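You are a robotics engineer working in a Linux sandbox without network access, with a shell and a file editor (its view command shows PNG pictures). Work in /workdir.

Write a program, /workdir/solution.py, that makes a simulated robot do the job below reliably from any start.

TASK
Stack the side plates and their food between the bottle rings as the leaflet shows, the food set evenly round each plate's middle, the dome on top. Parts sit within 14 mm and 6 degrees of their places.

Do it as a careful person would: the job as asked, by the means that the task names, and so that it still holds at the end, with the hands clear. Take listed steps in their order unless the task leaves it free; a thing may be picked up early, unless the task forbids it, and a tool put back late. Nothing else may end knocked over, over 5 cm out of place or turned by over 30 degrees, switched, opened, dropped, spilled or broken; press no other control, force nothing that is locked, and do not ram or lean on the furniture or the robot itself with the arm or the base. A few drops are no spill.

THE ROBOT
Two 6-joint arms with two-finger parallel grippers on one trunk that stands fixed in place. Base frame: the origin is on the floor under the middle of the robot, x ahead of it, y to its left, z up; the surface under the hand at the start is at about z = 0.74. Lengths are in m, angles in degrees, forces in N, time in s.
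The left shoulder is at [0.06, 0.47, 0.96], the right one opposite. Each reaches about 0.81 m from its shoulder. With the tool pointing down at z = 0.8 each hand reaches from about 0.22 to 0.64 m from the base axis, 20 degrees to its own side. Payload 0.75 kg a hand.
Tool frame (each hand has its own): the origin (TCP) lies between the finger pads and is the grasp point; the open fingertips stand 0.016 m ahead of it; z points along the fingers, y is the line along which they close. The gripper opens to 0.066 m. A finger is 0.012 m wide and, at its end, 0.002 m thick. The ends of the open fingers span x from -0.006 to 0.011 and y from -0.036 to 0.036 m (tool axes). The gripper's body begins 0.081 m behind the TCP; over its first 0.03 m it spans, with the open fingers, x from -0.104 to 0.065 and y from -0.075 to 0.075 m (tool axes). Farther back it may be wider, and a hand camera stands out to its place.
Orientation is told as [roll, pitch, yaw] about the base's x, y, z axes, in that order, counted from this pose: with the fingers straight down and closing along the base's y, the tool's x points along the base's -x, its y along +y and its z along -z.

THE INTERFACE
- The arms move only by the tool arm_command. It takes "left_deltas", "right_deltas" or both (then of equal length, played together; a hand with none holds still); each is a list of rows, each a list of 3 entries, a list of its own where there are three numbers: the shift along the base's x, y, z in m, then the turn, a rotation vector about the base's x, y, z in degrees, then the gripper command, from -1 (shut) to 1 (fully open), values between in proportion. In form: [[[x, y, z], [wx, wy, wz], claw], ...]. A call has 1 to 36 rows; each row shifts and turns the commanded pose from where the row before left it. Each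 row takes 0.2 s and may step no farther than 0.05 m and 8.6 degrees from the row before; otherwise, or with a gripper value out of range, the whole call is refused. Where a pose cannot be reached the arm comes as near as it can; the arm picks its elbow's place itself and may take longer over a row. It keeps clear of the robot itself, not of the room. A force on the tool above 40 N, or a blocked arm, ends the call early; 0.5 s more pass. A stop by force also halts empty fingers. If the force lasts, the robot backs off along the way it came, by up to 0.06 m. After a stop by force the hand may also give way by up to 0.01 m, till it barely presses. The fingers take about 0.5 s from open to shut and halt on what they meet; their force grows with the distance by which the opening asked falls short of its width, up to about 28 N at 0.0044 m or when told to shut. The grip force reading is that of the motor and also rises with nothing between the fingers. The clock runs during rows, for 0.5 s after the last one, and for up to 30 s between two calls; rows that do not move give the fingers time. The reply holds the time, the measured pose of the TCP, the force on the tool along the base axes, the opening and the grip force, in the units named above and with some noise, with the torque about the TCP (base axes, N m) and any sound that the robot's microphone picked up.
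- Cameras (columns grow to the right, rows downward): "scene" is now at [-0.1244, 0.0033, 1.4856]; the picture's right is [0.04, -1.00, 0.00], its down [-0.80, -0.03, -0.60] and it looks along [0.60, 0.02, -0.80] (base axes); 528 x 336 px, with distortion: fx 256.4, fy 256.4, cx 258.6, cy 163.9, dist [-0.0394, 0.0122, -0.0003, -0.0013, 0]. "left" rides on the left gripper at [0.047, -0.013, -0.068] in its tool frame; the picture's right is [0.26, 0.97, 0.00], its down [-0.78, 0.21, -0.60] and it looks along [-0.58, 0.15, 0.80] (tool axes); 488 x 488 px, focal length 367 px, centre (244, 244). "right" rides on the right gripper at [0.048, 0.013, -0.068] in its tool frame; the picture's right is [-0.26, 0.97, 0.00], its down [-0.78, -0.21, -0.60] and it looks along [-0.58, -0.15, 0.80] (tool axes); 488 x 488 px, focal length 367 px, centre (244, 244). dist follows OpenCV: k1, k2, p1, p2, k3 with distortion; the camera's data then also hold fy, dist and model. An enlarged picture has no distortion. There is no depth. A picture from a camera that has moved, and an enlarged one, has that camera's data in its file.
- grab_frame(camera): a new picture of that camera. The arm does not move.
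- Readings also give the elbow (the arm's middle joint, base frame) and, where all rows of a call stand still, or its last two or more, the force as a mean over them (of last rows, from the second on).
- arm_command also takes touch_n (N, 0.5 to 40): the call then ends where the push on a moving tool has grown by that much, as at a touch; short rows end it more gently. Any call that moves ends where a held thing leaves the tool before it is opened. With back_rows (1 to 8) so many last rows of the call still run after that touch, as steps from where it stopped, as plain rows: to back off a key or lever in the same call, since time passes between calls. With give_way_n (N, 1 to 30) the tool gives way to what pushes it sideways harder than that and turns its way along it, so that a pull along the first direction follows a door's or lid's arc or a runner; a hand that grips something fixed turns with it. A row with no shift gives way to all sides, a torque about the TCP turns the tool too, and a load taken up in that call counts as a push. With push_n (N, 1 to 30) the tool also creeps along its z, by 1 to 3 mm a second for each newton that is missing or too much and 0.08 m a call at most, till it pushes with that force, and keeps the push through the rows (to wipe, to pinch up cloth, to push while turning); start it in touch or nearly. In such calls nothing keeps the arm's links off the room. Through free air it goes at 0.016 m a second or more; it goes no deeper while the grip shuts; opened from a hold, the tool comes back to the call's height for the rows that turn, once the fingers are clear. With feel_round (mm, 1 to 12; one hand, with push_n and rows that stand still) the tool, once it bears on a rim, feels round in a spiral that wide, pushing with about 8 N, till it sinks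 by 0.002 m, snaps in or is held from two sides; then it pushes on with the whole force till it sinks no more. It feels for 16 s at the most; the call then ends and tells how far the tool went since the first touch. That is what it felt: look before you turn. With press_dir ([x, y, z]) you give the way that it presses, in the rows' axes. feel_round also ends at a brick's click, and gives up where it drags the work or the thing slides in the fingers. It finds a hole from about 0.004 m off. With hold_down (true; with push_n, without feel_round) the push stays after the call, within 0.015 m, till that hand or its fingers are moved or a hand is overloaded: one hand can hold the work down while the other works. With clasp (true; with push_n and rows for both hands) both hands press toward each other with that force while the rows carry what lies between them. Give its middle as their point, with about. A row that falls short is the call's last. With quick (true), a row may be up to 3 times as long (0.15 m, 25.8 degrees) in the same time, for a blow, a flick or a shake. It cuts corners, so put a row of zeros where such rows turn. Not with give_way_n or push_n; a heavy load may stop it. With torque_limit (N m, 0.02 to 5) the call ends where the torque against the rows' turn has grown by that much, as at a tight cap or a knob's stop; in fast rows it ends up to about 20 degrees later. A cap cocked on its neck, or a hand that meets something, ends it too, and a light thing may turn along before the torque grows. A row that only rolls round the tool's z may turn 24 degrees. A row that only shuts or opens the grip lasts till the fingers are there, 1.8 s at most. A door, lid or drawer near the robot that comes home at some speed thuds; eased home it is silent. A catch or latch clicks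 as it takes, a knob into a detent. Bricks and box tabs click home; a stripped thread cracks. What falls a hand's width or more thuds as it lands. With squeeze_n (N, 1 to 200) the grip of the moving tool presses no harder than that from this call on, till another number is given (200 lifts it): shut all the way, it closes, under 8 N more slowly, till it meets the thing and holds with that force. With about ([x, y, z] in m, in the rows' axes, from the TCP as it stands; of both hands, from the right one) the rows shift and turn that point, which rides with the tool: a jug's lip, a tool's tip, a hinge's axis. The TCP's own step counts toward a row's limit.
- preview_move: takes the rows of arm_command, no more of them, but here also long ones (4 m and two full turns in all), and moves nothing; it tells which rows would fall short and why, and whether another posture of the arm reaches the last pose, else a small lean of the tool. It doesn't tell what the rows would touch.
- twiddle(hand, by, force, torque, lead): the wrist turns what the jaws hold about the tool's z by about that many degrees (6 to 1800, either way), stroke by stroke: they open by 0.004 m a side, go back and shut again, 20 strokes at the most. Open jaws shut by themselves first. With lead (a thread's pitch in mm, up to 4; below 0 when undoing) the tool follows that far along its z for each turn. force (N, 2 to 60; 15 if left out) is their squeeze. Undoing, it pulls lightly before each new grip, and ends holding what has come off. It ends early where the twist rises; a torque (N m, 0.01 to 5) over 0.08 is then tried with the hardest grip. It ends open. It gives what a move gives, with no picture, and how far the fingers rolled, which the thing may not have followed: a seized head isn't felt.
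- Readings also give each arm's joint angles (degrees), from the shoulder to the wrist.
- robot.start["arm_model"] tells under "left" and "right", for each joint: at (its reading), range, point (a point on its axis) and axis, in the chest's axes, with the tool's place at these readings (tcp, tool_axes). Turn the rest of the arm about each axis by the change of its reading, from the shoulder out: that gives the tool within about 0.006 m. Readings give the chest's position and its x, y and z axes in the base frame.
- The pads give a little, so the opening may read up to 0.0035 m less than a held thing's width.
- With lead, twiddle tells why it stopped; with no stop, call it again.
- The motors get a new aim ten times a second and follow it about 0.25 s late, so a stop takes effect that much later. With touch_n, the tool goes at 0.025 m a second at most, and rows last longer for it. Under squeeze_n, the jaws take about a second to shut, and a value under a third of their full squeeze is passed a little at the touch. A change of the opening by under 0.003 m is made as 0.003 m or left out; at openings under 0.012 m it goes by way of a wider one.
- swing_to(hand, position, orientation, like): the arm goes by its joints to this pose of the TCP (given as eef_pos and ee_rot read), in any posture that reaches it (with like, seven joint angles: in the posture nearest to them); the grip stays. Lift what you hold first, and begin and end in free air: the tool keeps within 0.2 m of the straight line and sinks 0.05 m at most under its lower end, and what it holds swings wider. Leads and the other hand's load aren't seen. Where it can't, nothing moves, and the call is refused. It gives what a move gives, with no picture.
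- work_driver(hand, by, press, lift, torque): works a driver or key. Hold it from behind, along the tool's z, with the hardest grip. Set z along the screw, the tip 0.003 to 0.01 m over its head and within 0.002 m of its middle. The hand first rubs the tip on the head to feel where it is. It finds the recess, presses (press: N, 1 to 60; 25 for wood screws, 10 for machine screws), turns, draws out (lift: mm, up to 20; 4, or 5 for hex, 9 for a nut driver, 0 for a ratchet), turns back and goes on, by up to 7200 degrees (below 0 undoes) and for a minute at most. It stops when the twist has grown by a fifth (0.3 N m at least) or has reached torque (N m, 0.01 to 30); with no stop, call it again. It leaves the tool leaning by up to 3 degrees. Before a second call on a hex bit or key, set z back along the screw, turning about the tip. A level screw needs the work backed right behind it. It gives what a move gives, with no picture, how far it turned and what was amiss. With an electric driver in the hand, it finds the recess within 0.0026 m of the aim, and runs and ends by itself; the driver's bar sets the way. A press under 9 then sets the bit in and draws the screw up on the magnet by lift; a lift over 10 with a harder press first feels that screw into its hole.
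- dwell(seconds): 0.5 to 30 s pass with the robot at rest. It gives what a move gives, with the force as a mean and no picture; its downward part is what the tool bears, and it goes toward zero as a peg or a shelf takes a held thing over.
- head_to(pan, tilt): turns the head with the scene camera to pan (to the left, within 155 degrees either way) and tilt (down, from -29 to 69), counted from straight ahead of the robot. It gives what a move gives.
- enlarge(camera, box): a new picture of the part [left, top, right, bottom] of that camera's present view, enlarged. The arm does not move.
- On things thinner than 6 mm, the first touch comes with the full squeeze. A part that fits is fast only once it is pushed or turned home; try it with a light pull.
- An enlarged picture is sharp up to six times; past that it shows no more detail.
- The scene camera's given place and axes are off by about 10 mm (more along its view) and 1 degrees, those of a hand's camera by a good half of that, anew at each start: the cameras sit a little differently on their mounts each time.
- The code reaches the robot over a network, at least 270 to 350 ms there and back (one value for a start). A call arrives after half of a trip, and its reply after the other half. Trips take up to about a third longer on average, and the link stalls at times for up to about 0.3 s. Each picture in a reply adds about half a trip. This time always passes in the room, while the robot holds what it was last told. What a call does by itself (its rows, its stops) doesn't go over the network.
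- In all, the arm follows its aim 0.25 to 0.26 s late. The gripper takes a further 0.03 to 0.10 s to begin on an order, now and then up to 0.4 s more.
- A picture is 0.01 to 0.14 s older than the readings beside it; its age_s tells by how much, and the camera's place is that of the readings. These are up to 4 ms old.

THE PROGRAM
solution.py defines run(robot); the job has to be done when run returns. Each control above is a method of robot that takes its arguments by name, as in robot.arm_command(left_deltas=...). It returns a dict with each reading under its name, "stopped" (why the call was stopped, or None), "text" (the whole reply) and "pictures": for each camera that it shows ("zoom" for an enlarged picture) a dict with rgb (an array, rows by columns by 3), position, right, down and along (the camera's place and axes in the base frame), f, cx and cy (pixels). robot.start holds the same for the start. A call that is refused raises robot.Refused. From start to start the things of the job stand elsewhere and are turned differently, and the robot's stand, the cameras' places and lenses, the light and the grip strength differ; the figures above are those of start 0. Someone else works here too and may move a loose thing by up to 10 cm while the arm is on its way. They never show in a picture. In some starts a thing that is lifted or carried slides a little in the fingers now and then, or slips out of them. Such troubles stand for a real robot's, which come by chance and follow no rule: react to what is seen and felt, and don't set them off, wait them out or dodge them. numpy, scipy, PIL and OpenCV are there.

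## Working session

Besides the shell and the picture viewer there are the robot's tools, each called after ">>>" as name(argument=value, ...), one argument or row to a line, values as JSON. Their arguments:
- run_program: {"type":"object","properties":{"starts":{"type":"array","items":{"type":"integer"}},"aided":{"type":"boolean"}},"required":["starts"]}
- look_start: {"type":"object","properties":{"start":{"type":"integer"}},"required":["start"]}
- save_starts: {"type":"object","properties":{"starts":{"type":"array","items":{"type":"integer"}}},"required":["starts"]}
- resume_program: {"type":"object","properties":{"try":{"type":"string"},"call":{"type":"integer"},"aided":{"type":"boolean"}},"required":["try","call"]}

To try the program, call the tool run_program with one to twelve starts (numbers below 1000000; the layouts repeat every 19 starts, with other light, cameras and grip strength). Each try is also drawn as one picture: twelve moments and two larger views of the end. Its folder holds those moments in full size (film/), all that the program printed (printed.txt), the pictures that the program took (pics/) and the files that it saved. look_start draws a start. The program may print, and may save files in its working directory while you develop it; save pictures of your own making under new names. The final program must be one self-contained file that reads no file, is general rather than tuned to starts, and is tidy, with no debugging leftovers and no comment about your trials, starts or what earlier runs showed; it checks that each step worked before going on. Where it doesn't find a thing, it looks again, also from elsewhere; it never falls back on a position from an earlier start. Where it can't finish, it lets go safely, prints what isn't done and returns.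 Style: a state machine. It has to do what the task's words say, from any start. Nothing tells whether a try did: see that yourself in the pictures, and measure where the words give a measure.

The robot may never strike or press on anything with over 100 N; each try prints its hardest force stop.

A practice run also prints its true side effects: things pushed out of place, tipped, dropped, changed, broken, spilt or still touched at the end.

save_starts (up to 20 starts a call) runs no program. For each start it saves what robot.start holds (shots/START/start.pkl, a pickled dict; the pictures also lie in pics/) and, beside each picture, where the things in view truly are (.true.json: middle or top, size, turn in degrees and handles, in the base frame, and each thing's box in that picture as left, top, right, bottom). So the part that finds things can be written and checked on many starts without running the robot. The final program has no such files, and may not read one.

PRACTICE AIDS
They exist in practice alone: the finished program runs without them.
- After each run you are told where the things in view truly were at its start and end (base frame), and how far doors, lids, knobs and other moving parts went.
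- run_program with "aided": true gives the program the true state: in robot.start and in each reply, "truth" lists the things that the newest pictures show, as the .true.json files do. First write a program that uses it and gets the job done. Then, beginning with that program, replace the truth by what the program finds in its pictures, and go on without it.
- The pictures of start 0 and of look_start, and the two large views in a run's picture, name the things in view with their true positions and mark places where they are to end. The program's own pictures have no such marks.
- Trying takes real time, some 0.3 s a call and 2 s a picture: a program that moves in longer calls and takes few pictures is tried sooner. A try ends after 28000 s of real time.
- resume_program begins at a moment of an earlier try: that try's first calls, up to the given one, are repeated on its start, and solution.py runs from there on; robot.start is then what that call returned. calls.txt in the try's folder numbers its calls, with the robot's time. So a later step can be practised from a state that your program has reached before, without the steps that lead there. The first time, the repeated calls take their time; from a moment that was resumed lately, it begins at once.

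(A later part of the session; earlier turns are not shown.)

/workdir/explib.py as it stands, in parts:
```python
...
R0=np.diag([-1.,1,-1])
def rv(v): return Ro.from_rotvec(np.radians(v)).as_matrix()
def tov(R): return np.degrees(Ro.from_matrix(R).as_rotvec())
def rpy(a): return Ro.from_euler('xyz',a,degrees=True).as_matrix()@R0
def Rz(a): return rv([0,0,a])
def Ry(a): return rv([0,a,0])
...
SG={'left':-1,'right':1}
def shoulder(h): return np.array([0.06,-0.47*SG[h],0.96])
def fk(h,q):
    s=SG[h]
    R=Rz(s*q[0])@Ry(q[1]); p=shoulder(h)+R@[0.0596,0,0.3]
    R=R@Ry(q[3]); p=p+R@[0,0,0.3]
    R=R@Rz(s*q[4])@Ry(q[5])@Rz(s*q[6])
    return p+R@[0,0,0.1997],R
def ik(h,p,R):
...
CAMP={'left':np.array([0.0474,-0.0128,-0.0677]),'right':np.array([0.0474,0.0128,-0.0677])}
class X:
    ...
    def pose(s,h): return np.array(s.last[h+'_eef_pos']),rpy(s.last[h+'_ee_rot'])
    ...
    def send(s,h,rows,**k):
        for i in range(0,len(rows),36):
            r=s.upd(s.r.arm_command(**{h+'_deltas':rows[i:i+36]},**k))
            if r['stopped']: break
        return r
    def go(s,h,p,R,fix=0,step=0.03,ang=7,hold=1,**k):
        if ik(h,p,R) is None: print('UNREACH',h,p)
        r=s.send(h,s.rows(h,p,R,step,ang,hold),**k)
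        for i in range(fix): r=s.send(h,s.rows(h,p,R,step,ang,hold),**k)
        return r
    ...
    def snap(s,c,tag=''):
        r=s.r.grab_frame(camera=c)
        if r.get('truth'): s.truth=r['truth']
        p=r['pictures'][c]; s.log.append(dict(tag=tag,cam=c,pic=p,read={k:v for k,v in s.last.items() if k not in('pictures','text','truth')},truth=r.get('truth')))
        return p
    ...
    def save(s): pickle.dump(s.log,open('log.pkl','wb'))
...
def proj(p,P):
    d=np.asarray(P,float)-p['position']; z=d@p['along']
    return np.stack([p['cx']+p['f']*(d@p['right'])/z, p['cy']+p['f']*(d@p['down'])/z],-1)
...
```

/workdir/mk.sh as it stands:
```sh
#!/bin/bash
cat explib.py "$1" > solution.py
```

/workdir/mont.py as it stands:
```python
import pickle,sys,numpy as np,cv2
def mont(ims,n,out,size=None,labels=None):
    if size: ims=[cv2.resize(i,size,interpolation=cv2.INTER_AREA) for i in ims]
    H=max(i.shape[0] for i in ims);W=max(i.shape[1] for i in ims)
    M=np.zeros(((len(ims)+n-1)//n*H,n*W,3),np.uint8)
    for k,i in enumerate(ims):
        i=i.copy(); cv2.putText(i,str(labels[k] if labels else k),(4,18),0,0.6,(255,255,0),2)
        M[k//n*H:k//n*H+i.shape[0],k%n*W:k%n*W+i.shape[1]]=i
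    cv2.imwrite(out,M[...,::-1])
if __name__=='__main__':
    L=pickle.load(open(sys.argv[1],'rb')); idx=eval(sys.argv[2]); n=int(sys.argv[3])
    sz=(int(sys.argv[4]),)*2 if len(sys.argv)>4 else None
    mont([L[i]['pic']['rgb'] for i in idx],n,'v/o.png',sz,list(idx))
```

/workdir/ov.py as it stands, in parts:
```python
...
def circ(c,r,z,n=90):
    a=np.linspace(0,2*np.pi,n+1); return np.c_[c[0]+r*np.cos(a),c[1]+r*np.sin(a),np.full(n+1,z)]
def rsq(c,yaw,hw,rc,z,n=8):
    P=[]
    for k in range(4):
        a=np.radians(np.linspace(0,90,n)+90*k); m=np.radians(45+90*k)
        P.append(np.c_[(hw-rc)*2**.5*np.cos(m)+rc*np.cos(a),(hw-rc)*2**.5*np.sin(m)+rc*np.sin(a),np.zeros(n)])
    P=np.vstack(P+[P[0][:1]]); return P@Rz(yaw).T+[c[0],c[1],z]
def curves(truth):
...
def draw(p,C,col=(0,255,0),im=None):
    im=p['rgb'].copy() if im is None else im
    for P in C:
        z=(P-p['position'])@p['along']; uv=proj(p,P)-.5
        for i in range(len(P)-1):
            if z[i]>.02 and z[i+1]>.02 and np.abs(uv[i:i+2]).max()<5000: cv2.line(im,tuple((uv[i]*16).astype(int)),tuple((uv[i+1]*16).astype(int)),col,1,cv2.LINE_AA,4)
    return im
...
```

View /workdir/v/o.png

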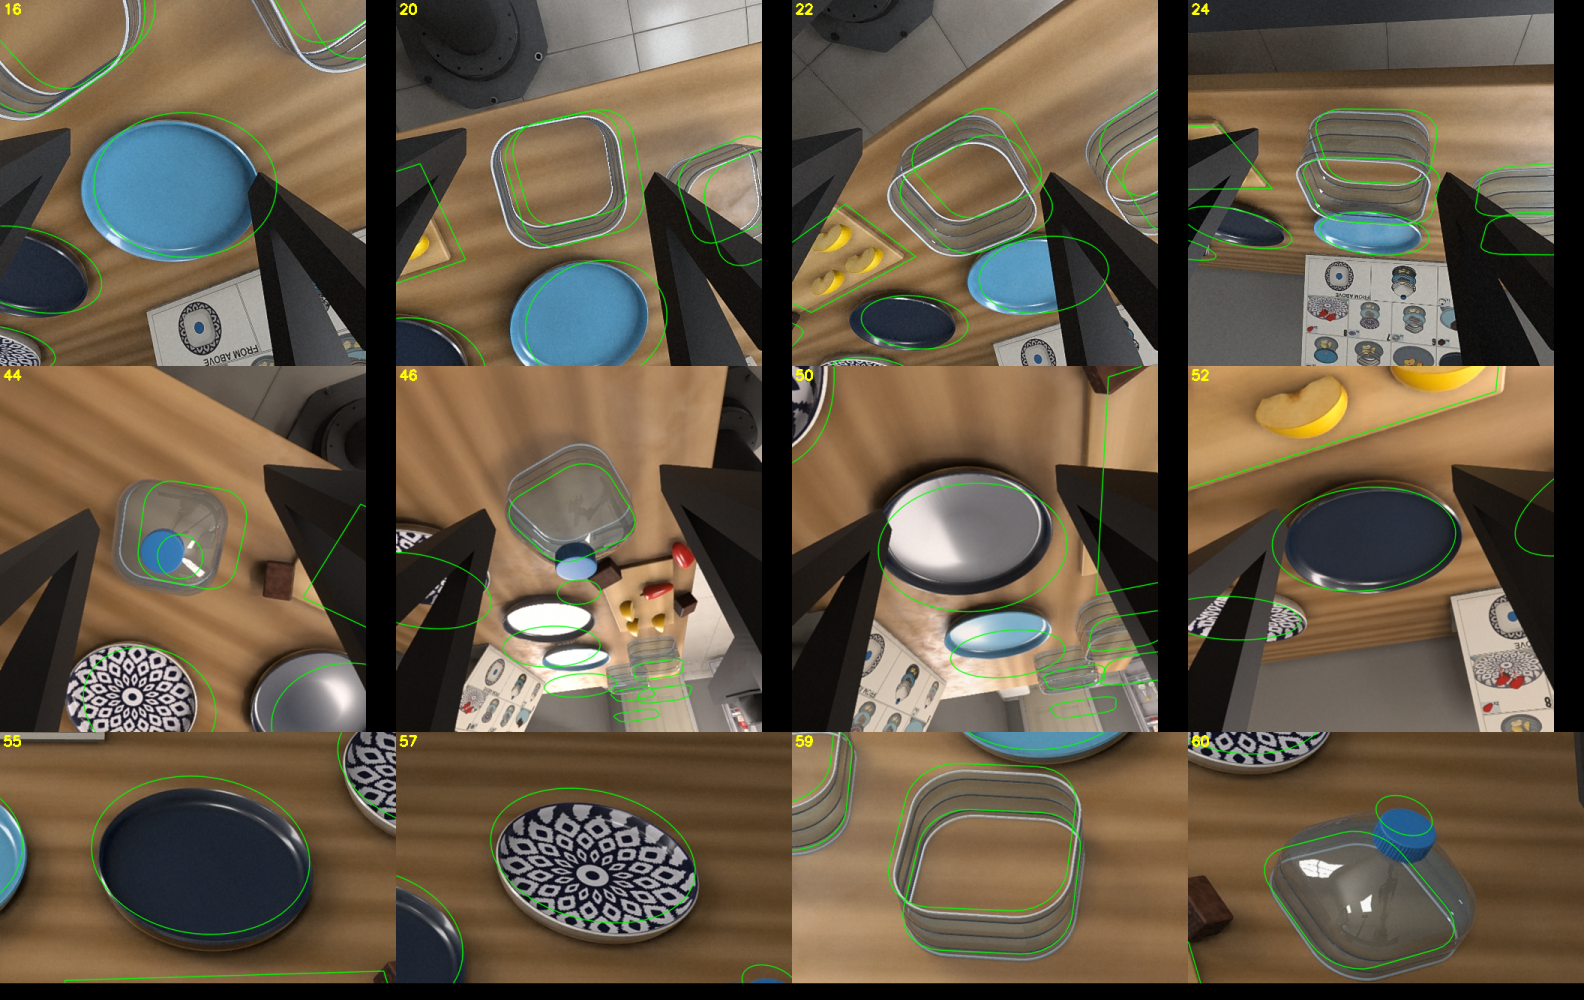

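```bash
cd /workdir; cat > trk.py <<'E'
import pickle,sys,numpy as np,cv2
from explib import *
from ov import circ,rsq,draw,curves
from mont import mont
from scipy.ndimage import map_coordinates,gaussian_filter1d
def chans(rgb):
    f=rgb.astype(np.float32)
    return {'cold':cv2.GaussianBlur(f[...,2]-f[...,0],(0,0),.7),'white':cv2.GaussianBlur(f.min(2),(0,0),.6)}
def resample(P,ds):
    s=np.r_[0,np.cumsum(np.linalg.norm(np.diff(P,axis=0),axis=1))]; t=np.arange(0,s[-1],ds)
    f=lambda t:np.stack([np.interp(t,s,P[:,k]) for k in range(3)],1)
    T=f(t+.001)-f(t-.001); return f(t),T/np.linalg.norm(T,axis=1,keepdims=True)
def model(truth,RP=0.0955,HW=0.0643,RC=0.035):
    M=[]
    for t in truth:
        c=t['centre']
        if 'plate' in t['name']: M.append((*resample(circ(c,RP,c[2]+.0095,360),.006),0,t['name']))
        if 'ring' in t['name']: M+=[(*resample(rsq(c,t['yaw'],HW,RC,c[2]+dz,30),.006),1,'ring') for dz in(-.029,.029)]
        if 'dome' in t['name']: M+=[(*resample(rsq(c,t['yaw'],HW,RC,c[2]-.051,30),.006),1,'dome'),(*resample(circ(c,0.0205,c[2]+.0515),.004),2,'cap')]
    return np.vstack([m[0] for m in M]),np.vstack([m[1] for m in M]),np.concatenate([[m[2]]*len(m[0]) for m in M]),np.concatenate([[m[3]]*len(m[0]) for m in M])
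def moved(p,d):
    q=dict(p); R=rv(d[3:6]); q['position']=p['position']+d[:3]/1000
    for k in('right','down','along'): q[k]=R@p[k]
    if len(d)>6: q['f']=p['f']*(1+d[6]/100)
    return q
def profiles(ch,p,P,T,K,w,mask=None):
    u=proj(p,P); t=proj(p,P+T*1e-4)-u; t/=np.linalg.norm(t,axis=1,keepdims=True); n=np.c_[t[:,1],-t[:,0]]
    z=(P-p['position'])@p['along']; H,W=p['rgb'].shape[:2]
    ok=(z>.03)&(u[:,0]>3)&(u[:,0]<W-3)&(u[:,1]>3)&(u[:,1]<H-3)
    if mask is not None: ok&=mask[np.clip(u[:,1].astype(int),0,H-1),np.clip(u[:,0].astype(int),0,W-1)]
    s=np.arange(-w-4,w+4.1,.5); out=np.zeros((len(P),len(s)),np.float32)
    for k,name in((0,'cold'),(1,'white'),(2,'cold')):
        i=np.where(ok&(K==k))[0]
        if not len(i): continue
        g=0
        for o in(-1.5,0,1.5):
            q=(u[i]+o*t[i])[:,None]+s[None,:,None]*n[i][:,None]-.5
            g=g+cv2.remap(ch[name],q[...,0].astype(np.float32),q[...,1].astype(np.float32),cv2.INTER_LINEAR,borderMode=cv2.BORDER_REPLICATE)/3
        if k!=1: r=gaussian_filter1d(g,1.2,axis=1,order=1)*2
        else:
            sg=max(1.5,np.median(p['f']/z[i])*0.0009*2); r=-gaussian_filter1d(g,sg,axis=1,order=2)*sg*sg
        out[i]=np.maximum(r,0)
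    return u,n,ok,s[8:-8],out[:,8:-8]
def fit(p0,M,d=None,mask=None,prior=(15,15,15,4,4,4),sched=(40,28,20,14,10,7,5,3,2,1.5,1,1)):
    P,T,K,N=M; ch=chans(p0['rgb']); d=np.zeros(len(prior)) if d is None else d.copy(); Pi=np.diag(1/np.array(prior,float)**2)
    for sg in sched:
        p=moved(p0,d); u,n,ok,s,r=profiles(ch,p,P,T,K,max(3,2.5*sg),mask)
        J=np.stack([((proj(moved(p0,d+e*1e-3),P)-u)*n).sum(1)/1e-3 for e in np.eye(len(d))],1)
        r=np.minimum(r,25)**2; dd=np.zeros(len(d))
        for it in range(4):
            e=J@dd; w=r*np.exp(-.5*((s[None]-e[:,None])/sg)**2); S=w.sum(1)+1e-9; m=(w*s).sum(1)/S
            c=S/(S+60)*ok/max(sg,1.5)**2
            A=(J.T*c)@J; dd=np.linalg.solve(A+Pi,(J.T*c)@m-Pi@d)
        d+=dd
    res=m-J@dd; c=S/(S+60)*ok
    return d,np.sqrt((c*res**2).sum()/c.sum()),c.sum()/max(ok.sum(),1),np.linalg.inv(A+Pi),(res,c)
def coarse(p0,M,mask=None):
    P,T,K,N=M; ch=chans(p0['rgb']); best=(-1,None)
    gx=cv2.Sobel(cv2.GaussianBlur(ch['cold'],(0,0),2),5,1,0)/8; gy=cv2.Sobel(cv2.GaussianBlur(ch['cold'],(0,0),2),5,0,1)/8
    wb=cv2.GaussianBlur(ch['white'],(0,0),2); hxx=cv2.Sobel(wb,5,2,0)/4;hyy=cv2.Sobel(wb,5,0,2)/4;hxy=cv2.Sobel(wb,5,1,1)/4
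    H,W=gx.shape; G=np.arange(-51,52,3); DX,DY=[a.ravel() for a in np.meshgrid(G,G)]
    for roll in(-4,-2,0,2,4):
      for fw in (-15,0,15):
        d=np.r_[p0['along']*fw,p0['along']*roll]; p=moved(p0,d)
        u=proj(p,P); t=proj(p,P+T*1e-4)-u; t/=np.linalg.norm(t,axis=1,keepdims=True); n=np.c_[t[:,1],-t[:,0]]
        ok=((P-p['position'])@p['along']>.03)&(np.abs(u-244).max(1)<260)
        u,n,k=u[ok],n[ok],K[ok]; X=(u[:,:1]+DX).astype(int);Y=(u[:,1:]+DY).astype(int); ins=(X>=0)&(X<W)&(Y>=0)&(Y<H); X=X.clip(0,W-1);Y=Y.clip(0,H-1)
        a,b=n[:,:1],n[:,1:]
        r=np.where(k[:,None]!=1,gx[Y,X]*a+gy[Y,X]*b,-2*(hxx[Y,X]*a*a+2*hxy[Y,X]*a*b+hyy[Y,X]*b*b))
        sc=(np.clip(r,0,8)*ins*(mask[Y,X] if mask is not None else 1)).sum(0); j=sc.argmax()
        if sc[j]>best[0]:
            best=(sc[j],d+np.r_[0,0,0,np.degrees((-DX[j]*p0['down']+DY[j]*p0['right'])/p0['f'])*.9])
    return best[1]
def fingermask(L,h):
    ims=np.array([l['pic']['rgb'].max(2) for l in L if l['cam']==h and not l.get('zoom') and l['read'][h+'_width']>.064])
    return cv2.dilate((np.percentile(ims,80,axis=0)<95).astype(np.uint8),np.ones((9,9)))==0
if __name__=='__main__':
    L=pickle.load(open(sys.argv[1],'rb')); ims=[];out=[]
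    masks={h:fingermask(L,h) for h in('left','right')}
    for i,l in enumerate(L):
        if l.get('zoom') or l['cam']=='scene' or l['tag']=='leaf': continue
        h=l['cam']; p=l['pic']; M=model(l['truth']); d=coarse(p,M,masks[h])
        d,rms,fr,C,_=fit(p,M,np.r_[d,0],masks[h],prior=(15,15,15,4,4,4,3),sched=(10,7,5,3,2,1.5,1,1,1))
        R=rpy(l['read'][h+'_ee_rot'])
        print(i,h[0],d.round(1),'tool',(R.T@d[3:6]).round(1),'rms %.2f fr %.2f'%(rms,fr),np.sqrt(np.diag(C))[[0,2,3,6]].round(2),np.round(l['read'][h+'_joint angles']))
        ims.append(draw(moved(p,d),curves(l['truth']))); out.append((i,h,d,C,rms,fr))
    mont(ims[:20],5,'v/o.png',(320,320),[o[0] for o in out])
E
python3 trk.py runs/004_start0/log.pkl
```

```text
16 l [-1.2  7.7 -0.5  1.1 -0.3  1.5 -0. ] tool [-1.   0.6 -1.5] rms 0.43 fr 0.89 [0.71 0.78 0.11 0.47] [ 34.  31.   0.  71.   1.  78. -16.]
18 l [-5.9  5.8 -1.9 -0.  -0.2  1.   1.2] tool [-0.4 -0.2 -0.9] rms 0.25 fr 0.96 [0.93 0.5  0.13 0.51] [ 48.  22.   0. 101. -15.  42.  38.]
20 l [-4.9  7.5  6.9  1.4 -0.7  1.4  0.5] tool [-0.8  0.1 -2. ] rms 0.48 fr 0.93 [1.35 2.48 0.09 0.83] [ 49.  32.   0.  60.   8. 111.  21.]
22 l [-4.7 10.8  2.1  0.6 -0.7  1.3  1.3] tool [-0.9 -0.  -1.3] rms 0.42 fr 0.91 [1.19 1.23 0.11 0.62] [ 52.  -0.   0. 114.   0.  67.   2.]
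24 l [-10.2   6.    0.1  -0.6  -0.5   1.2   1.7] tool [-0.1 -0.7 -1.3] rms 0.30 fr 0.90 [1.82 1.   0.08 0.65] [ 76.  -2.   0. 128. -25.  44.  72.]
26 r [-2.2  4.8  9.1  2.   1.2 -0.9 -0.8] tool [-2.5 -0.3 -0.1] rms 0.24 fr 0.91 [8.23 8.88 1.85 2.77] [ 44.  44.   0.  60.   2. 100.   4.]
28 r [ 0.6 -2.3  8.4  1.7  1.6 -0.  -1.2] tool [-1.6 -1.7  0.4] rms 0.48 fr 0.62 [0.78 1.12 0.18 0.8 ] [ 31.  18.   0. 109.  12.  47. -66.]
30 r [ 2.2 -8.6 11.1 -1.   2.2 -0.5 -1.1] tool [1.1 2.2 0.1] rms 0.13 fr 0.90 [5.02 2.16 0.13 1.81] [ 61.  21.   0. 110. -27.  42.  81.]
32 r [-4.   0.7  9.6  0.2  0.8  0.6 -0.9] tool [-0.4  0.5 -0.8] rms 0.14 fr 0.91 [11.82  8.39  2.16  2.77] [43. 27.  0. 91.  2. 86.  2.]
34 r [ 2.   1.6  7.1  1.8  1.4 -0.2 -1.4] tool [-1.4 -1.8  0.4] rms 0.53 fr 0.58 [2.22 1.91 0.34 1.54] [ 26.   6.   0. 128.  14.  42. -75.]
36 r [10.8 -5.6  5.9 -1.3  1.7 -1.4 -2.3] tool [1.7 1.6 0.9] rms 0.22 fr 0.86 [6.06 2.21 0.13 1.71] [ 65.  10.   0. 129. -32.  36.  90.]
38 r [ 2.4 -3.6 10.7  3.5  2.5 -0.1 -0.8] tool [-4.  -0.3 -1.7] rms 0.19 fr 0.91 [2.62 5.76 0.33 2.72] [ 29.  30.   0.  87.  -4.  88. -10.]
40 r [ 0.6 -5.1  9.8  2.7  0.9 -0.1 -0.1] tool [-0.9 -2.7  0.3] rms 0.43 fr 0.58 [0.43 0.75 0.07 0.18] [  9.  13.   0. 117.  14.  48. -91.]
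42 r [ 3.6 -3.3  7.4 -0.7  1.4 -1.7 -0.8] tool [1.2 1.4 1.3] rms 0.29 fr 0.87 [3.06 1.38 0.14 1.06] [ 43.   8.   0. 133. -31.  27.  70.]
44 r [ 6.4  1.   8.5  3.6  2.7  0.3 -1.6] tool [-3.9 -0.3 -2.2] rms 0.33 fr 0.74 [1.74 5.38 0.14 1.55] [ 12.  11.   0.  90. -12. 100. -28.]
46 r [-0.3 -4.5  8.9  3.7 -0.8  0.6 -0.5] tool [ 0.7 -3.7 -0.8] rms 0.39 fr 0.58 [0.51 0.92 0.09 0.46] [ -25.   10.    0.  102.   10.   73. -118.]
48 r [-5.1  1.2 12.2  0.8  1.9 -0.3 -0.1] tool [-0.7  1.9  0.6] rms 0.26 fr 0.82 [3.35 1.54 0.17 1.08] [ 25. -31.   0. 151. -12.  43.  32.]
50 r [-1.7 -2.5  7.7  2.7  1.1  0.6 -1.7] tool [-1.2 -2.7 -0.4] rms 0.38 fr 0.66 [0.56 0.59 0.14 0.55] [ 16.  34.   0.  73.  10.  71. -77.]
52 r [ 1.4 -7.9 11.9 -0.3  2.8  0.2 -0.9] tool [ 0.2  2.8 -0.3] rms 0.14 fr 0.91 [3.47 2.5  0.18 1.58] [ 54.  27.   0.  91. -21.  51.  65.]
```

View /workdir/v/o.png

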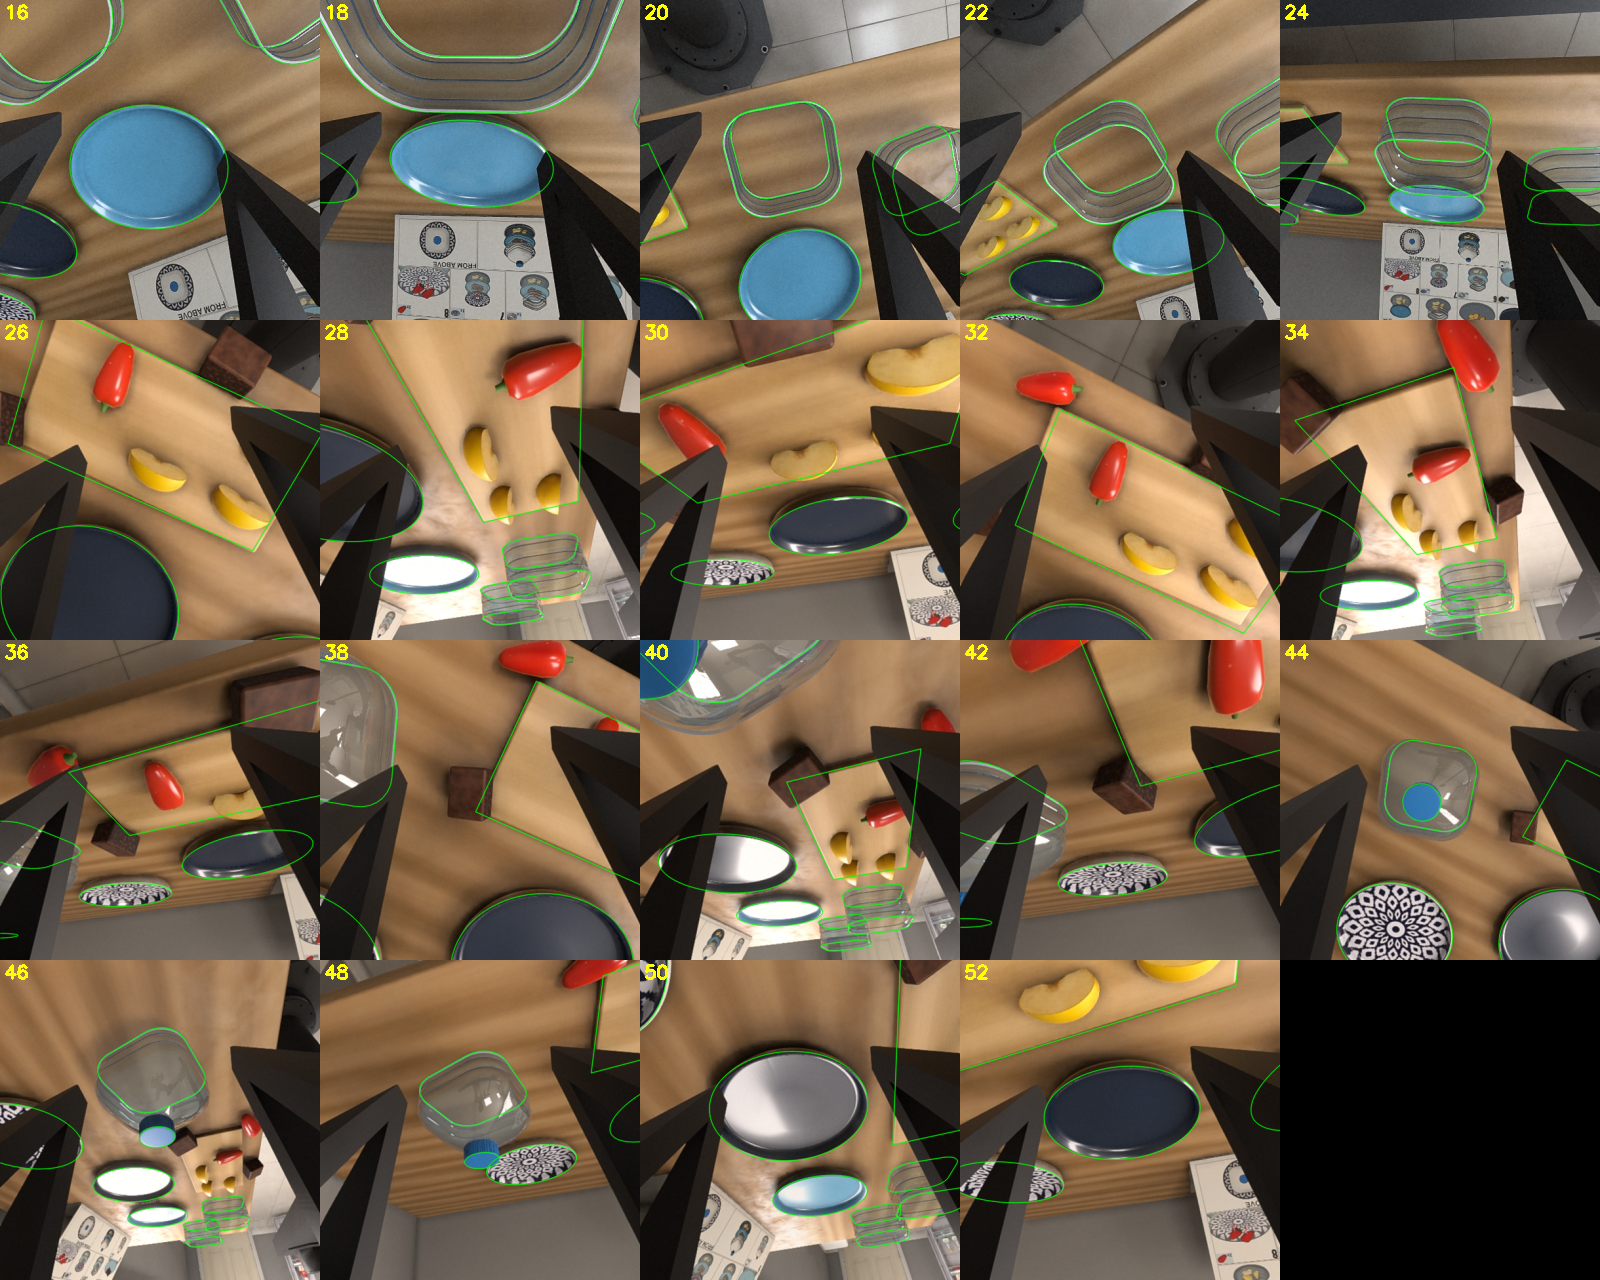

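```bash
cd /workdir
cat > e3.py <<'E'
def run(robot):
    x=X(robot); rng=np.random.default_rng(1)
    LM=np.array([t['centre'] for t in x.truth if 'plate' in t['name'] or 'bottle' in t['name']])
    x.go('left',[0.3,0.45,1.05],R0); x.go('right',[0.3,-0.45,1.05],R0)
    for h in('right','left'):
        s=SG[h]; poses=[]
        while len(poses)<30:
            az=rng.uniform(-15,65)*s; r=rng.uniform(0.25,0.66); z=rng.uniform(0.88,1.06)
            p=shoulder(h)*[1,1,0]+[r*np.cos(np.radians(az)),r*np.sin(np.radians(az)),z]
            if p[0]>0.63 and h=='left': continue
            if h=='right' and z<0.93 and p[1]<-0.12: continue
            R=Rz(az+rng.uniform(-30,30))@Ry(-rng.uniform(-15,32))@Rz(rng.uniform(-150,150))@R0
            q=ik(h,p,R)
            if q is None or q[3]<35 or q[3]>150 or q[5]<22 or q[5]>112 or abs(q[6])>150 or abs(q[4])>60: continue
            c=p+R@CAMP[h]; al=R@np.array([-0.5765,-0.153*s,0.8025]); d=LM-c; ang=np.degrees(np.arccos(d@al/np.linalg.norm(d,axis=1)))
            near=np.linalg.norm(d,axis=1)<0.5
            if ((ang<24)&near).sum()<1 or ((ang<33)&near).sum()<2: continue
            poses.append((p,R,q))
        order=[]; cur=x.q(h)
        while poses:
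            j=int(np.argmin([np.abs((q-cur)*[2,1,0,1,1,1,1]).sum() for _,_,q in poses])); order.append(poses.pop(j)); cur=order[-1][2]
        def jgo(q1):
            q0=x.q(h); n=int(np.abs((q1-q0)*[2.5,2,0,2,1.3,1.3,1]).max()/5)+1
            rows=[]; pp,RR=x.pose(h)
            for k in range(1,n+1):
                p,R=fk(h,q0+(q1-q0)*k/n); d=p-pp; w=tov(R@RR.T); pp,RR=p,R
                m=int(max(np.linalg.norm(d)/.045,np.linalg.norm(w)/8))+1
                rows+=[[(d/m).tolist(),(w/m).tolist(),1]]*m
            x.send(h,rows+[[[0,0,0],[0,0,0],1]]*2)
        for k,(p,R,q) in enumerate(order):
            jgo(q); x.snap(h,'cal')
            if k in(5,20):
                for sg in(1,-1):
                    jgo(q+sg*np.array([4,0,0,0,6,0,8])-np.array([0,4,0,4,0,5,0])*(sg>0)); jgo(q); x.snap(h,'rep')
        jgo(ik(h,[0.3,-0.45*s,1.05],R0))
    x.save()
E
./mk.sh e3.py
```

```text
(no output)
```

>>> run_program(
  starts=[0,4,11],
  aided=true,
)

```text
start 0: the program ran to its end; ended at 289 s after 150 calls; force stops 0; side effects: none; picture: runs/006_start0/film.png
truly, at the start (base frame, m): navy side plate middle [0.574, -0.143, 0.75], turned -88.0 degrees; pale blue side plate middle [0.58, 0.109, 0.75], turned -91.0 degrees; patterned side plate middle [0.69, -0.382, 0.75], turned -89.0 degrees; bottle ring middle [0.46, 0.328, 0.77], turned -84.0 degrees; bottle ring middle [0.372, 0.134, 0.77], turned -93.0 degrees; bottle dome middle [0.447, -0.439, 0.792], turned 107.0 degrees; apple piece middle [0.407, -0.063, 0.764], turned -94.0 degrees; apple piece middle [0.351, -0.065, 0.764], turned -94.0 degrees; apple piece middle [0.412, -0.148, 0.764], turned -88.0 degrees; brownie middle [0.299, -0.131, 0.758], turned 86.0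 degrees; brownie middle [0.433, -0.294, 0.76], turned -157.0 degrees; mini pepper middle [0.354, -0.215, 0.761], turned 5.0 degrees; mini pepper middle [0.311, -0.295, 0.752], turned 112.0 degrees; snack board middle [0.381, -0.154, 0.745], turned -88.0 degrees
truly, at the end (base frame, m): navy side plate middle [0.574, -0.143, 0.75], turned -88.0 degrees; pale blue side plate middle [0.58, 0.109, 0.75], turned -91.0 degrees; patterned side plate middle [0.69, -0.382, 0.75], turned -89.0 degrees; bottle ring middle [0.46, 0.328, 0.77], turned -84.0 degrees; bottle ring middle [0.372, 0.134, 0.77], turned -93.0 degrees; bottle dome middle [0.447, -0.439, 0.792], turned 107.0 degrees; apple piece middle [0.407, -0.063, 0.764], turned -94.0 degrees; apple piece middle [0.351, -0.065, 0.764], turned -94.0 degrees; apple piece middle [0.412, -0.148, 0.764], turned -88.0 degrees; brownie middle [0.299, -0.131, 0.758], turned 86.0 degrees; brownie middle [0.433, -0.294, 0.76], turned -157.0 degrees; mini pepper middle [0.354, -0.215, 0.761], turned 5.0 degrees; mini pepper middle [0.311, -0.295, 0.752], turned 112.0 degrees; snack board middle [0.381, -0.154, 0.745], turned -88.0 degrees

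start 4: the program ran to its end; ended at 286 s after 148 calls; force stops 0; side effects: none; picture: runs/006_start4/film.png
truly, at the start (base frame, m): navy side plate middle [0.591, 0.033, 0.75], turned -71.0 degrees; pale blue side plate middle [0.592, 0.299, 0.75], turned -77.0 degrees; patterned side plate middle [0.589, -0.245, 0.75], turned 77.0 degrees; bottle ring middle [0.385, 0.44, 0.77], turned -87.0 degrees; bottle ring middle [0.378, 0.214, 0.77], turned -89.0 degrees; bottle dome middle [0.379, -0.262, 0.792], turned -85.0 degrees; apple piece middle [0.412, 0.085, 0.764], turned -95.0 degrees; apple piece middle [0.356, 0.085, 0.764], turned -95.0 degrees; apple piece middle [0.414, 0.0, 0.764], turned -90.0 degrees; brownie middle [0.307, 0.007, 0.759], turned 91.0 degrees; brownie middle [0.415, -0.09, 0.763], turned -85.0 degrees; mini pepper middle [0.354, -0.065, 0.761], turned 4.0 degrees; mini pepper middle [0.354, -0.113, 0.761], turned 6.0 degrees; snack board middle [0.383, -0.005, 0.745], turned -90.0 degrees; stacking leaflet middle [0.851, 0.365, 0.873], turned -92.0 degrees
truly, at the end (base frame, m): navy side plate middle [0.591, 0.033, 0.75], turned -71.0 degrees; pale blue side plate middle [0.592, 0.299, 0.75], turned -77.0 degrees; patterned side plate middle [0.589, -0.245, 0.75], turned 77.0 degrees; bottle ring middle [0.385, 0.44, 0.77], turned -87.0 degrees; bottle ring middle [0.378, 0.214, 0.77], turned -89.0 degrees; bottle dome middle [0.379, -0.262, 0.792], turned -85.0 degrees; apple piece middle [0.412, 0.085, 0.764], turned -95.0 degrees; apple piece middle [0.356, 0.085, 0.764], turned -95.0 degrees; apple piece middle [0.414, 0.0, 0.764], turned -90.0 degrees; brownie middle [0.307, 0.007, 0.759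], turned 91.0 degrees; brownie middle [0.415, -0.09, 0.763], turned -85.0 degrees; mini pepper middle [0.354, -0.065, 0.761], turned 4.0 degrees; mini pepper middle [0.354, -0.113, 0.761], turned 6.0 degrees

start 11: the program ran to its end; ended at 272 s after 148 calls; force stops 0; side effects: none; picture: runs/006_start11/film.png
truly, at the start (base frame, m): navy side plate middle [0.551, -0.148, 0.75], turned -92.0 degrees; pale blue side plate middle [0.532, 0.102, 0.75], turned -78.0 degrees; patterned side plate middle [0.581, -0.468, 0.75], turned -84.0 degrees; bottle ring middle [0.326, 0.228, 0.77], turned -88.0 degrees; bottle ring middle [0.322, 0.011, 0.77], turned -95.0 degrees; bottle dome middle [0.337, -0.56, 0.792], turned -48.0 degrees; apple piece middle [0.363, -0.116, 0.764], turned -96.0 degrees; apple piece middle [0.307, -0.116, 0.764], turned -96.0 degrees; apple piece middle [0.365, -0.201, 0.764], turned -90.0 degrees; brownie middle [0.288, -0.194, 0.763], turned 56.0 degrees; brownie middle [0.365, -0.291, 0.763], turned -85.0 degrees; mini pepper middle [0.568, -0.304, 0.751], turned 11.0 degrees; mini pepper middle [0.294, -0.277, 0.761], turned 87.0 degrees; snack board middle [0.333, -0.205, 0.745], turned -90.0 degrees
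truly, at the end (base frame, m): navy side plate middle [0.551, -0.148, 0.75], turned -92.0 degrees; pale blue side plate middle [0.532, 0.102, 0.75], turned -78.0 degrees; patterned side plate middle [0.581, -0.468, 0.75], turned -84.0 degrees; bottle ring middle [0.326, 0.228, 0.77], turned -88.0 degrees; bottle ring middle [0.322, 0.011, 0.77], turned -95.0 degrees; bottle dome middle [0.337, -0.56, 0.792], turned -48.0 degrees; apple piece middle [0.363, -0.116, 0.764], turned -96.0 degrees; apple piece middle [0.307, -0.116, 0.764], turned -96.0 degrees; apple piece middle [0.365, -0.201, 0.764], turned -90.0 degrees; brownie middle [0.288, -0.194, 0.763], turned 56.0 degrees; brownie middle [0.365, -0.291, 0.763], turned -85.0 degrees; mini pepper middle [0.568, -0.304, 0.751], turned 11.0 degrees; mini pepper middle [0.294, -0.277, 0.761], turned 87.0 degrees; snack board middle [0.333, -0.205, 0.745], turned -90.0 degrees
```

```bash
cd /workdir; cat > calfit.py <<'E'
from trk import *
import json
def full_truth(s):
    T={}
    for c in('scene','left','right'):
        for t in json.load(open(f'shots/{s}/pics/000_{c}.true.json'))['things']: T[(t['name'],tuple(t['centre']))]=t
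    return list(T.values())
if __name__=='__main__':
  out={}
  for s in(0,4,11):
    L=pickle.load(open(f'runs/006_start{s}/log.pkl','rb')); T=full_truth(s); M=model(T)
    masks={h:fingermask(L,h) for h in('left','right')}
    for i,l in enumerate(L):
        h=l['cam']; p=l['pic']; d=coarse(p,M,masks[h])
        d,rms,fr,C,_=fit(p,M,np.r_[d,0],masks[h],prior=(25,25,25,6,6,6,3),sched=(10,7,5,3,2,1.5,1,1,1))
        out.setdefault((s,h),[]).append(dict(i=i,tag=l['tag'],d=d,C=C,rms=rms,fr=fr,q=np.array(l['read'][h+'_joint angles']),pic={k:v for k,v in p.items() if k!='rgb'},p=np.array(l['read'][h+'_eef_pos']),rot=l['read'][h+'_ee_rot'],F=l['read'][h+'_ft_force']))
  pickle.dump(out,open('v/cal.pkl','wb'))
  for k,v in out.items():
    w=np.array([1/o['C'][6,6] for o in v]); f=np.array([o['d'][6] for o in v])
    print(k,'f%',(w@f/w.sum()).round(2),np.median(f).round(2),'fr',np.percentile([o['fr'] for o in v],[0,25,50]).round(2),'rms',np.percentile([o['rms'] for o in v],[50,100]).round(2))
  for o in out[(4,'right')]: print(o['tag'],o['d'].round(1),o['q'].round(0),np.sqrt(np.diag(o['C']))[[0,3,6]].round(1),round(o['fr'],2))
E
time python3 calfit.py
```

```text
(0, 'right') f% -0.08 0.33 fr [0.67 0.82 0.87] rms [0.26 0.54]
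(0, 'left') f% 0.78 0.81 fr [0.8  0.91 0.92] rms [0.39 0.63]
(4, 'right') f% -0.09 -0.21 fr [0.62 0.76 0.81] rms [0.36 0.52]
(4, 'left') f% 0.42 0.37 fr [0.79 0.87 0.91] rms [0.36 0.54]
(11, 'right') f% -0.06 0.2 fr [0.78 0.86 0.9 ] rms [0.37 0.6 ]
(11, 'left') f% 0.16 0.31 fr [0.81 0.87 0.9 ] rms [0.39 0.6 ]
cal [ 1.2 -0.7  3.7 -0.3  0.  -1.2  0.5] [  7.  -2.   0.  95.   0.  98. -38.] [2.4 0.2 1.3] 0.8
cal [ 1.3 -0.9  4.6 -0.2  0.1 -1.2  0.6] [  8.   0.   0.  98.  -2.  85. -47.] [2.3 0.2 1.1] 0.82
cal [-0.8  2.9  1.  -0.4 -0.4 -1.2 -0.3] [ 21.  -4.   0. 117.   1.  70. -58.] [0.6 0.1 0.6] 0.72
cal [-2.7  4.4  4.4 -0.1 -0.3 -1.7 -0.8] [ 18.  18.   0.  88.   3.  50. -76.] [0.9 0.1 0.8] 0.78
cal [ 1.7 11.7 -0.8 -0.6 -0.3 -1.8 -2.8] [ 31.  22.   0.  76.  -8.  70. -46.] [2.1 0.2 1.2] 0.94
cal [ 0.1  2.6  0.  -0.  -0.3 -1.3  0.5] [ 40.  18.   0.  87.  -1.  76. -16.] [0.8 0.1 0.4] 0.85
rep [ 6.3 10.8 -5.9 -0.6  0.2 -1.6 -2.9] [ 40.  15.   0.  87.   1.  76. -16.] [2.2 0.2 1.1] 0.87
rep [ 0.5  1.3  1.4  0.  -0.1 -1.2  0.9] [ 39.  16.   0.  89.  -1.  76. -17.] [0.6 0.1 0.3] 0.85
cal [ 2.4  2.8 -0.5 -0.3 -0.1 -1.2 -0.6] [43. 22.  0. 72. -2. 90.  4.] [0.8 0.1 0.4] 0.86
cal [-5.3  6.5  2.3 -0.9 -1.  -1.8  0.9] [ 33.  33.   0.  62.  -2.  97. -10.] [3.7 0.2 2.2] 0.74
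cal [-4.2 -2.4  2.5  0.3 -0.8 -0.9  2.5] [ 50.  39.   0.  48.   0. 102.  20.] [3.9 0.2 1.6] 0.89
cal [ 0.1  1.7  7.5 -0.1  0.7 -1.5  0.9] [50. 41.  0. 53. -4. 72. 10.] [2.5 0.2 1.5] 0.94
cal [ 0.5 -3.2  3.4  0.3  0.3 -1.   1.9] [58. 45.  0. 52.  6. 68.  3.] [0.8 0.1 0.4] 0.91
cal [-1.3  1.7  0.   0.3 -0.2 -1.2 -0. ] [ 62.  36.   0.  66.  -6.  60. -42.] [0.7 0.1 0.6] 0.85
cal [-2.8  1.5  0.9  0.3 -0.5 -1.3 -0.2] [ 44.  40.   0.  53.  -4.  72. -73.] [0.6 0.1 0.7] 0.7
cal [-1.5  2.1  1.9 -0.4 -0.6 -1.3 -0.4] [  7.  30.   0.  55.   0.  98. -83.] [0.7 0.1 0.6] 0.7
cal [-2.9 -3.2  3.8  0.4 -0.3 -1.5  1.3] [   2.   -7.    0.  113.   17.   57. -131.] [0.7 0.1 0.6] 0.62
cal [-3.8  1.2  0.8  0.4 -0.4 -1.5  0. ] [   7.   -0.    0.  118.   21.   37. -137.] [0.6 0.1 0.5] 0.63
cal [ 2.6  0.1  2.7  0.2  0.5 -1.4 -0.4] [ 34.  -9.   0. 125.   1.  50.  20.] [1.1 0.1 0.5] 0.81
cal [ 4.2  0.3  1.3  0.1  0.4 -1.4 -0.5] [ 41.  -7.   0. 104.  -0.  83.  30.] [2.  0.1 0.8] 0.78
cal [ 1.8 -0.3  3.   0.2  0.4 -1.6  0.5] [ 40.  -2.   0. 112.   1.  71.  52.] [2.2 0.2 1.2] 0.76
cal [ 4.2  0.7  1.8  0.1  0.5 -1.5 -0.3] [51.  6.  0. 95. -0. 79. 52.] [2.2 0.2 0.9] 0.8
cal [ 2.7  0.8  0.9  0.1  0.3 -1.1 -0. ] [44. 11.  0. 84. -2. 75. 49.] [1.  0.2 0.5] 0.82
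rep [  5.3 -15.4 -13.4   1.9  -0.7  -0.4  -3.6] [44.  9.  0. 84. -1. 74. 49.] [1.  0.2 0.6] 0.81
rep [ 3.3 -1.9 -1.1  0.4  0.2 -1.  -0.7] [44. 11.  0. 84. -2. 75. 49.] [0.9 0.2 0.5] 0.79
cal [ 0.5 -2.3 -0.7  0.5  0.  -1.2 -0.1] [50. 25.  0. 77.  5. 66. 67.] [4.2 0.3 2. ] 0.86
cal [  5.8   1.1 -11.2   0.   -0.6  -1.2  -3.3] [49. 25.  0. 60. -4. 88. 42.] [3.  0.2 1.1] 0.86
cal [ 4.1  1.1 -2.1 -0.   0.6 -1.2 -0.8] [ 56.  24.   0.  62.  -4.  84. 102.] [2.7 0.3 1.3] 0.82
cal [ 4.6 -1.3 -2.4  0.2  0.7 -1.4 -0.8] [ 46.  22.   0.  64.   1.  86. 115.] [1.5 0.3 1.3] 0.75
cal [ 1.5  3.8  7.4  0.1  0.5 -1.2  1.6] [ 48.   8.   0.  83.   0.  87. 105.] [2.4 0.3 2.1] 0.71
cal [ 0.2 -4.7 -3.1  0.8  0.  -1.  -1.1] [48. 33.  0. 46.  4. 84. 90.] [3.  0.2 1.4] 0.89
cal [ 2.6 -2.2  0.4  0.4  0.1 -1.   0.4] [62. 43.  0. 45. -0. 88. 70.] [2.3 0.1 0.8] 0.87
cal [-3.7 -5.9 -3.2  1.2 -0.6 -1.1 -1.1] [ 40.  37.   0.  67.   6.  50. 122.] [1.5 0.3 2. ] 0.81
cal [ 2.5 -1.2 -3.3  0.3  0.2 -1.1 -0.8] [36. 13.  0. 96. 19. 52. 43.] [3.  0.1 1.2] 0.87
real	1m11.059s
user	1m8.778s
sys	0m2.363s
```

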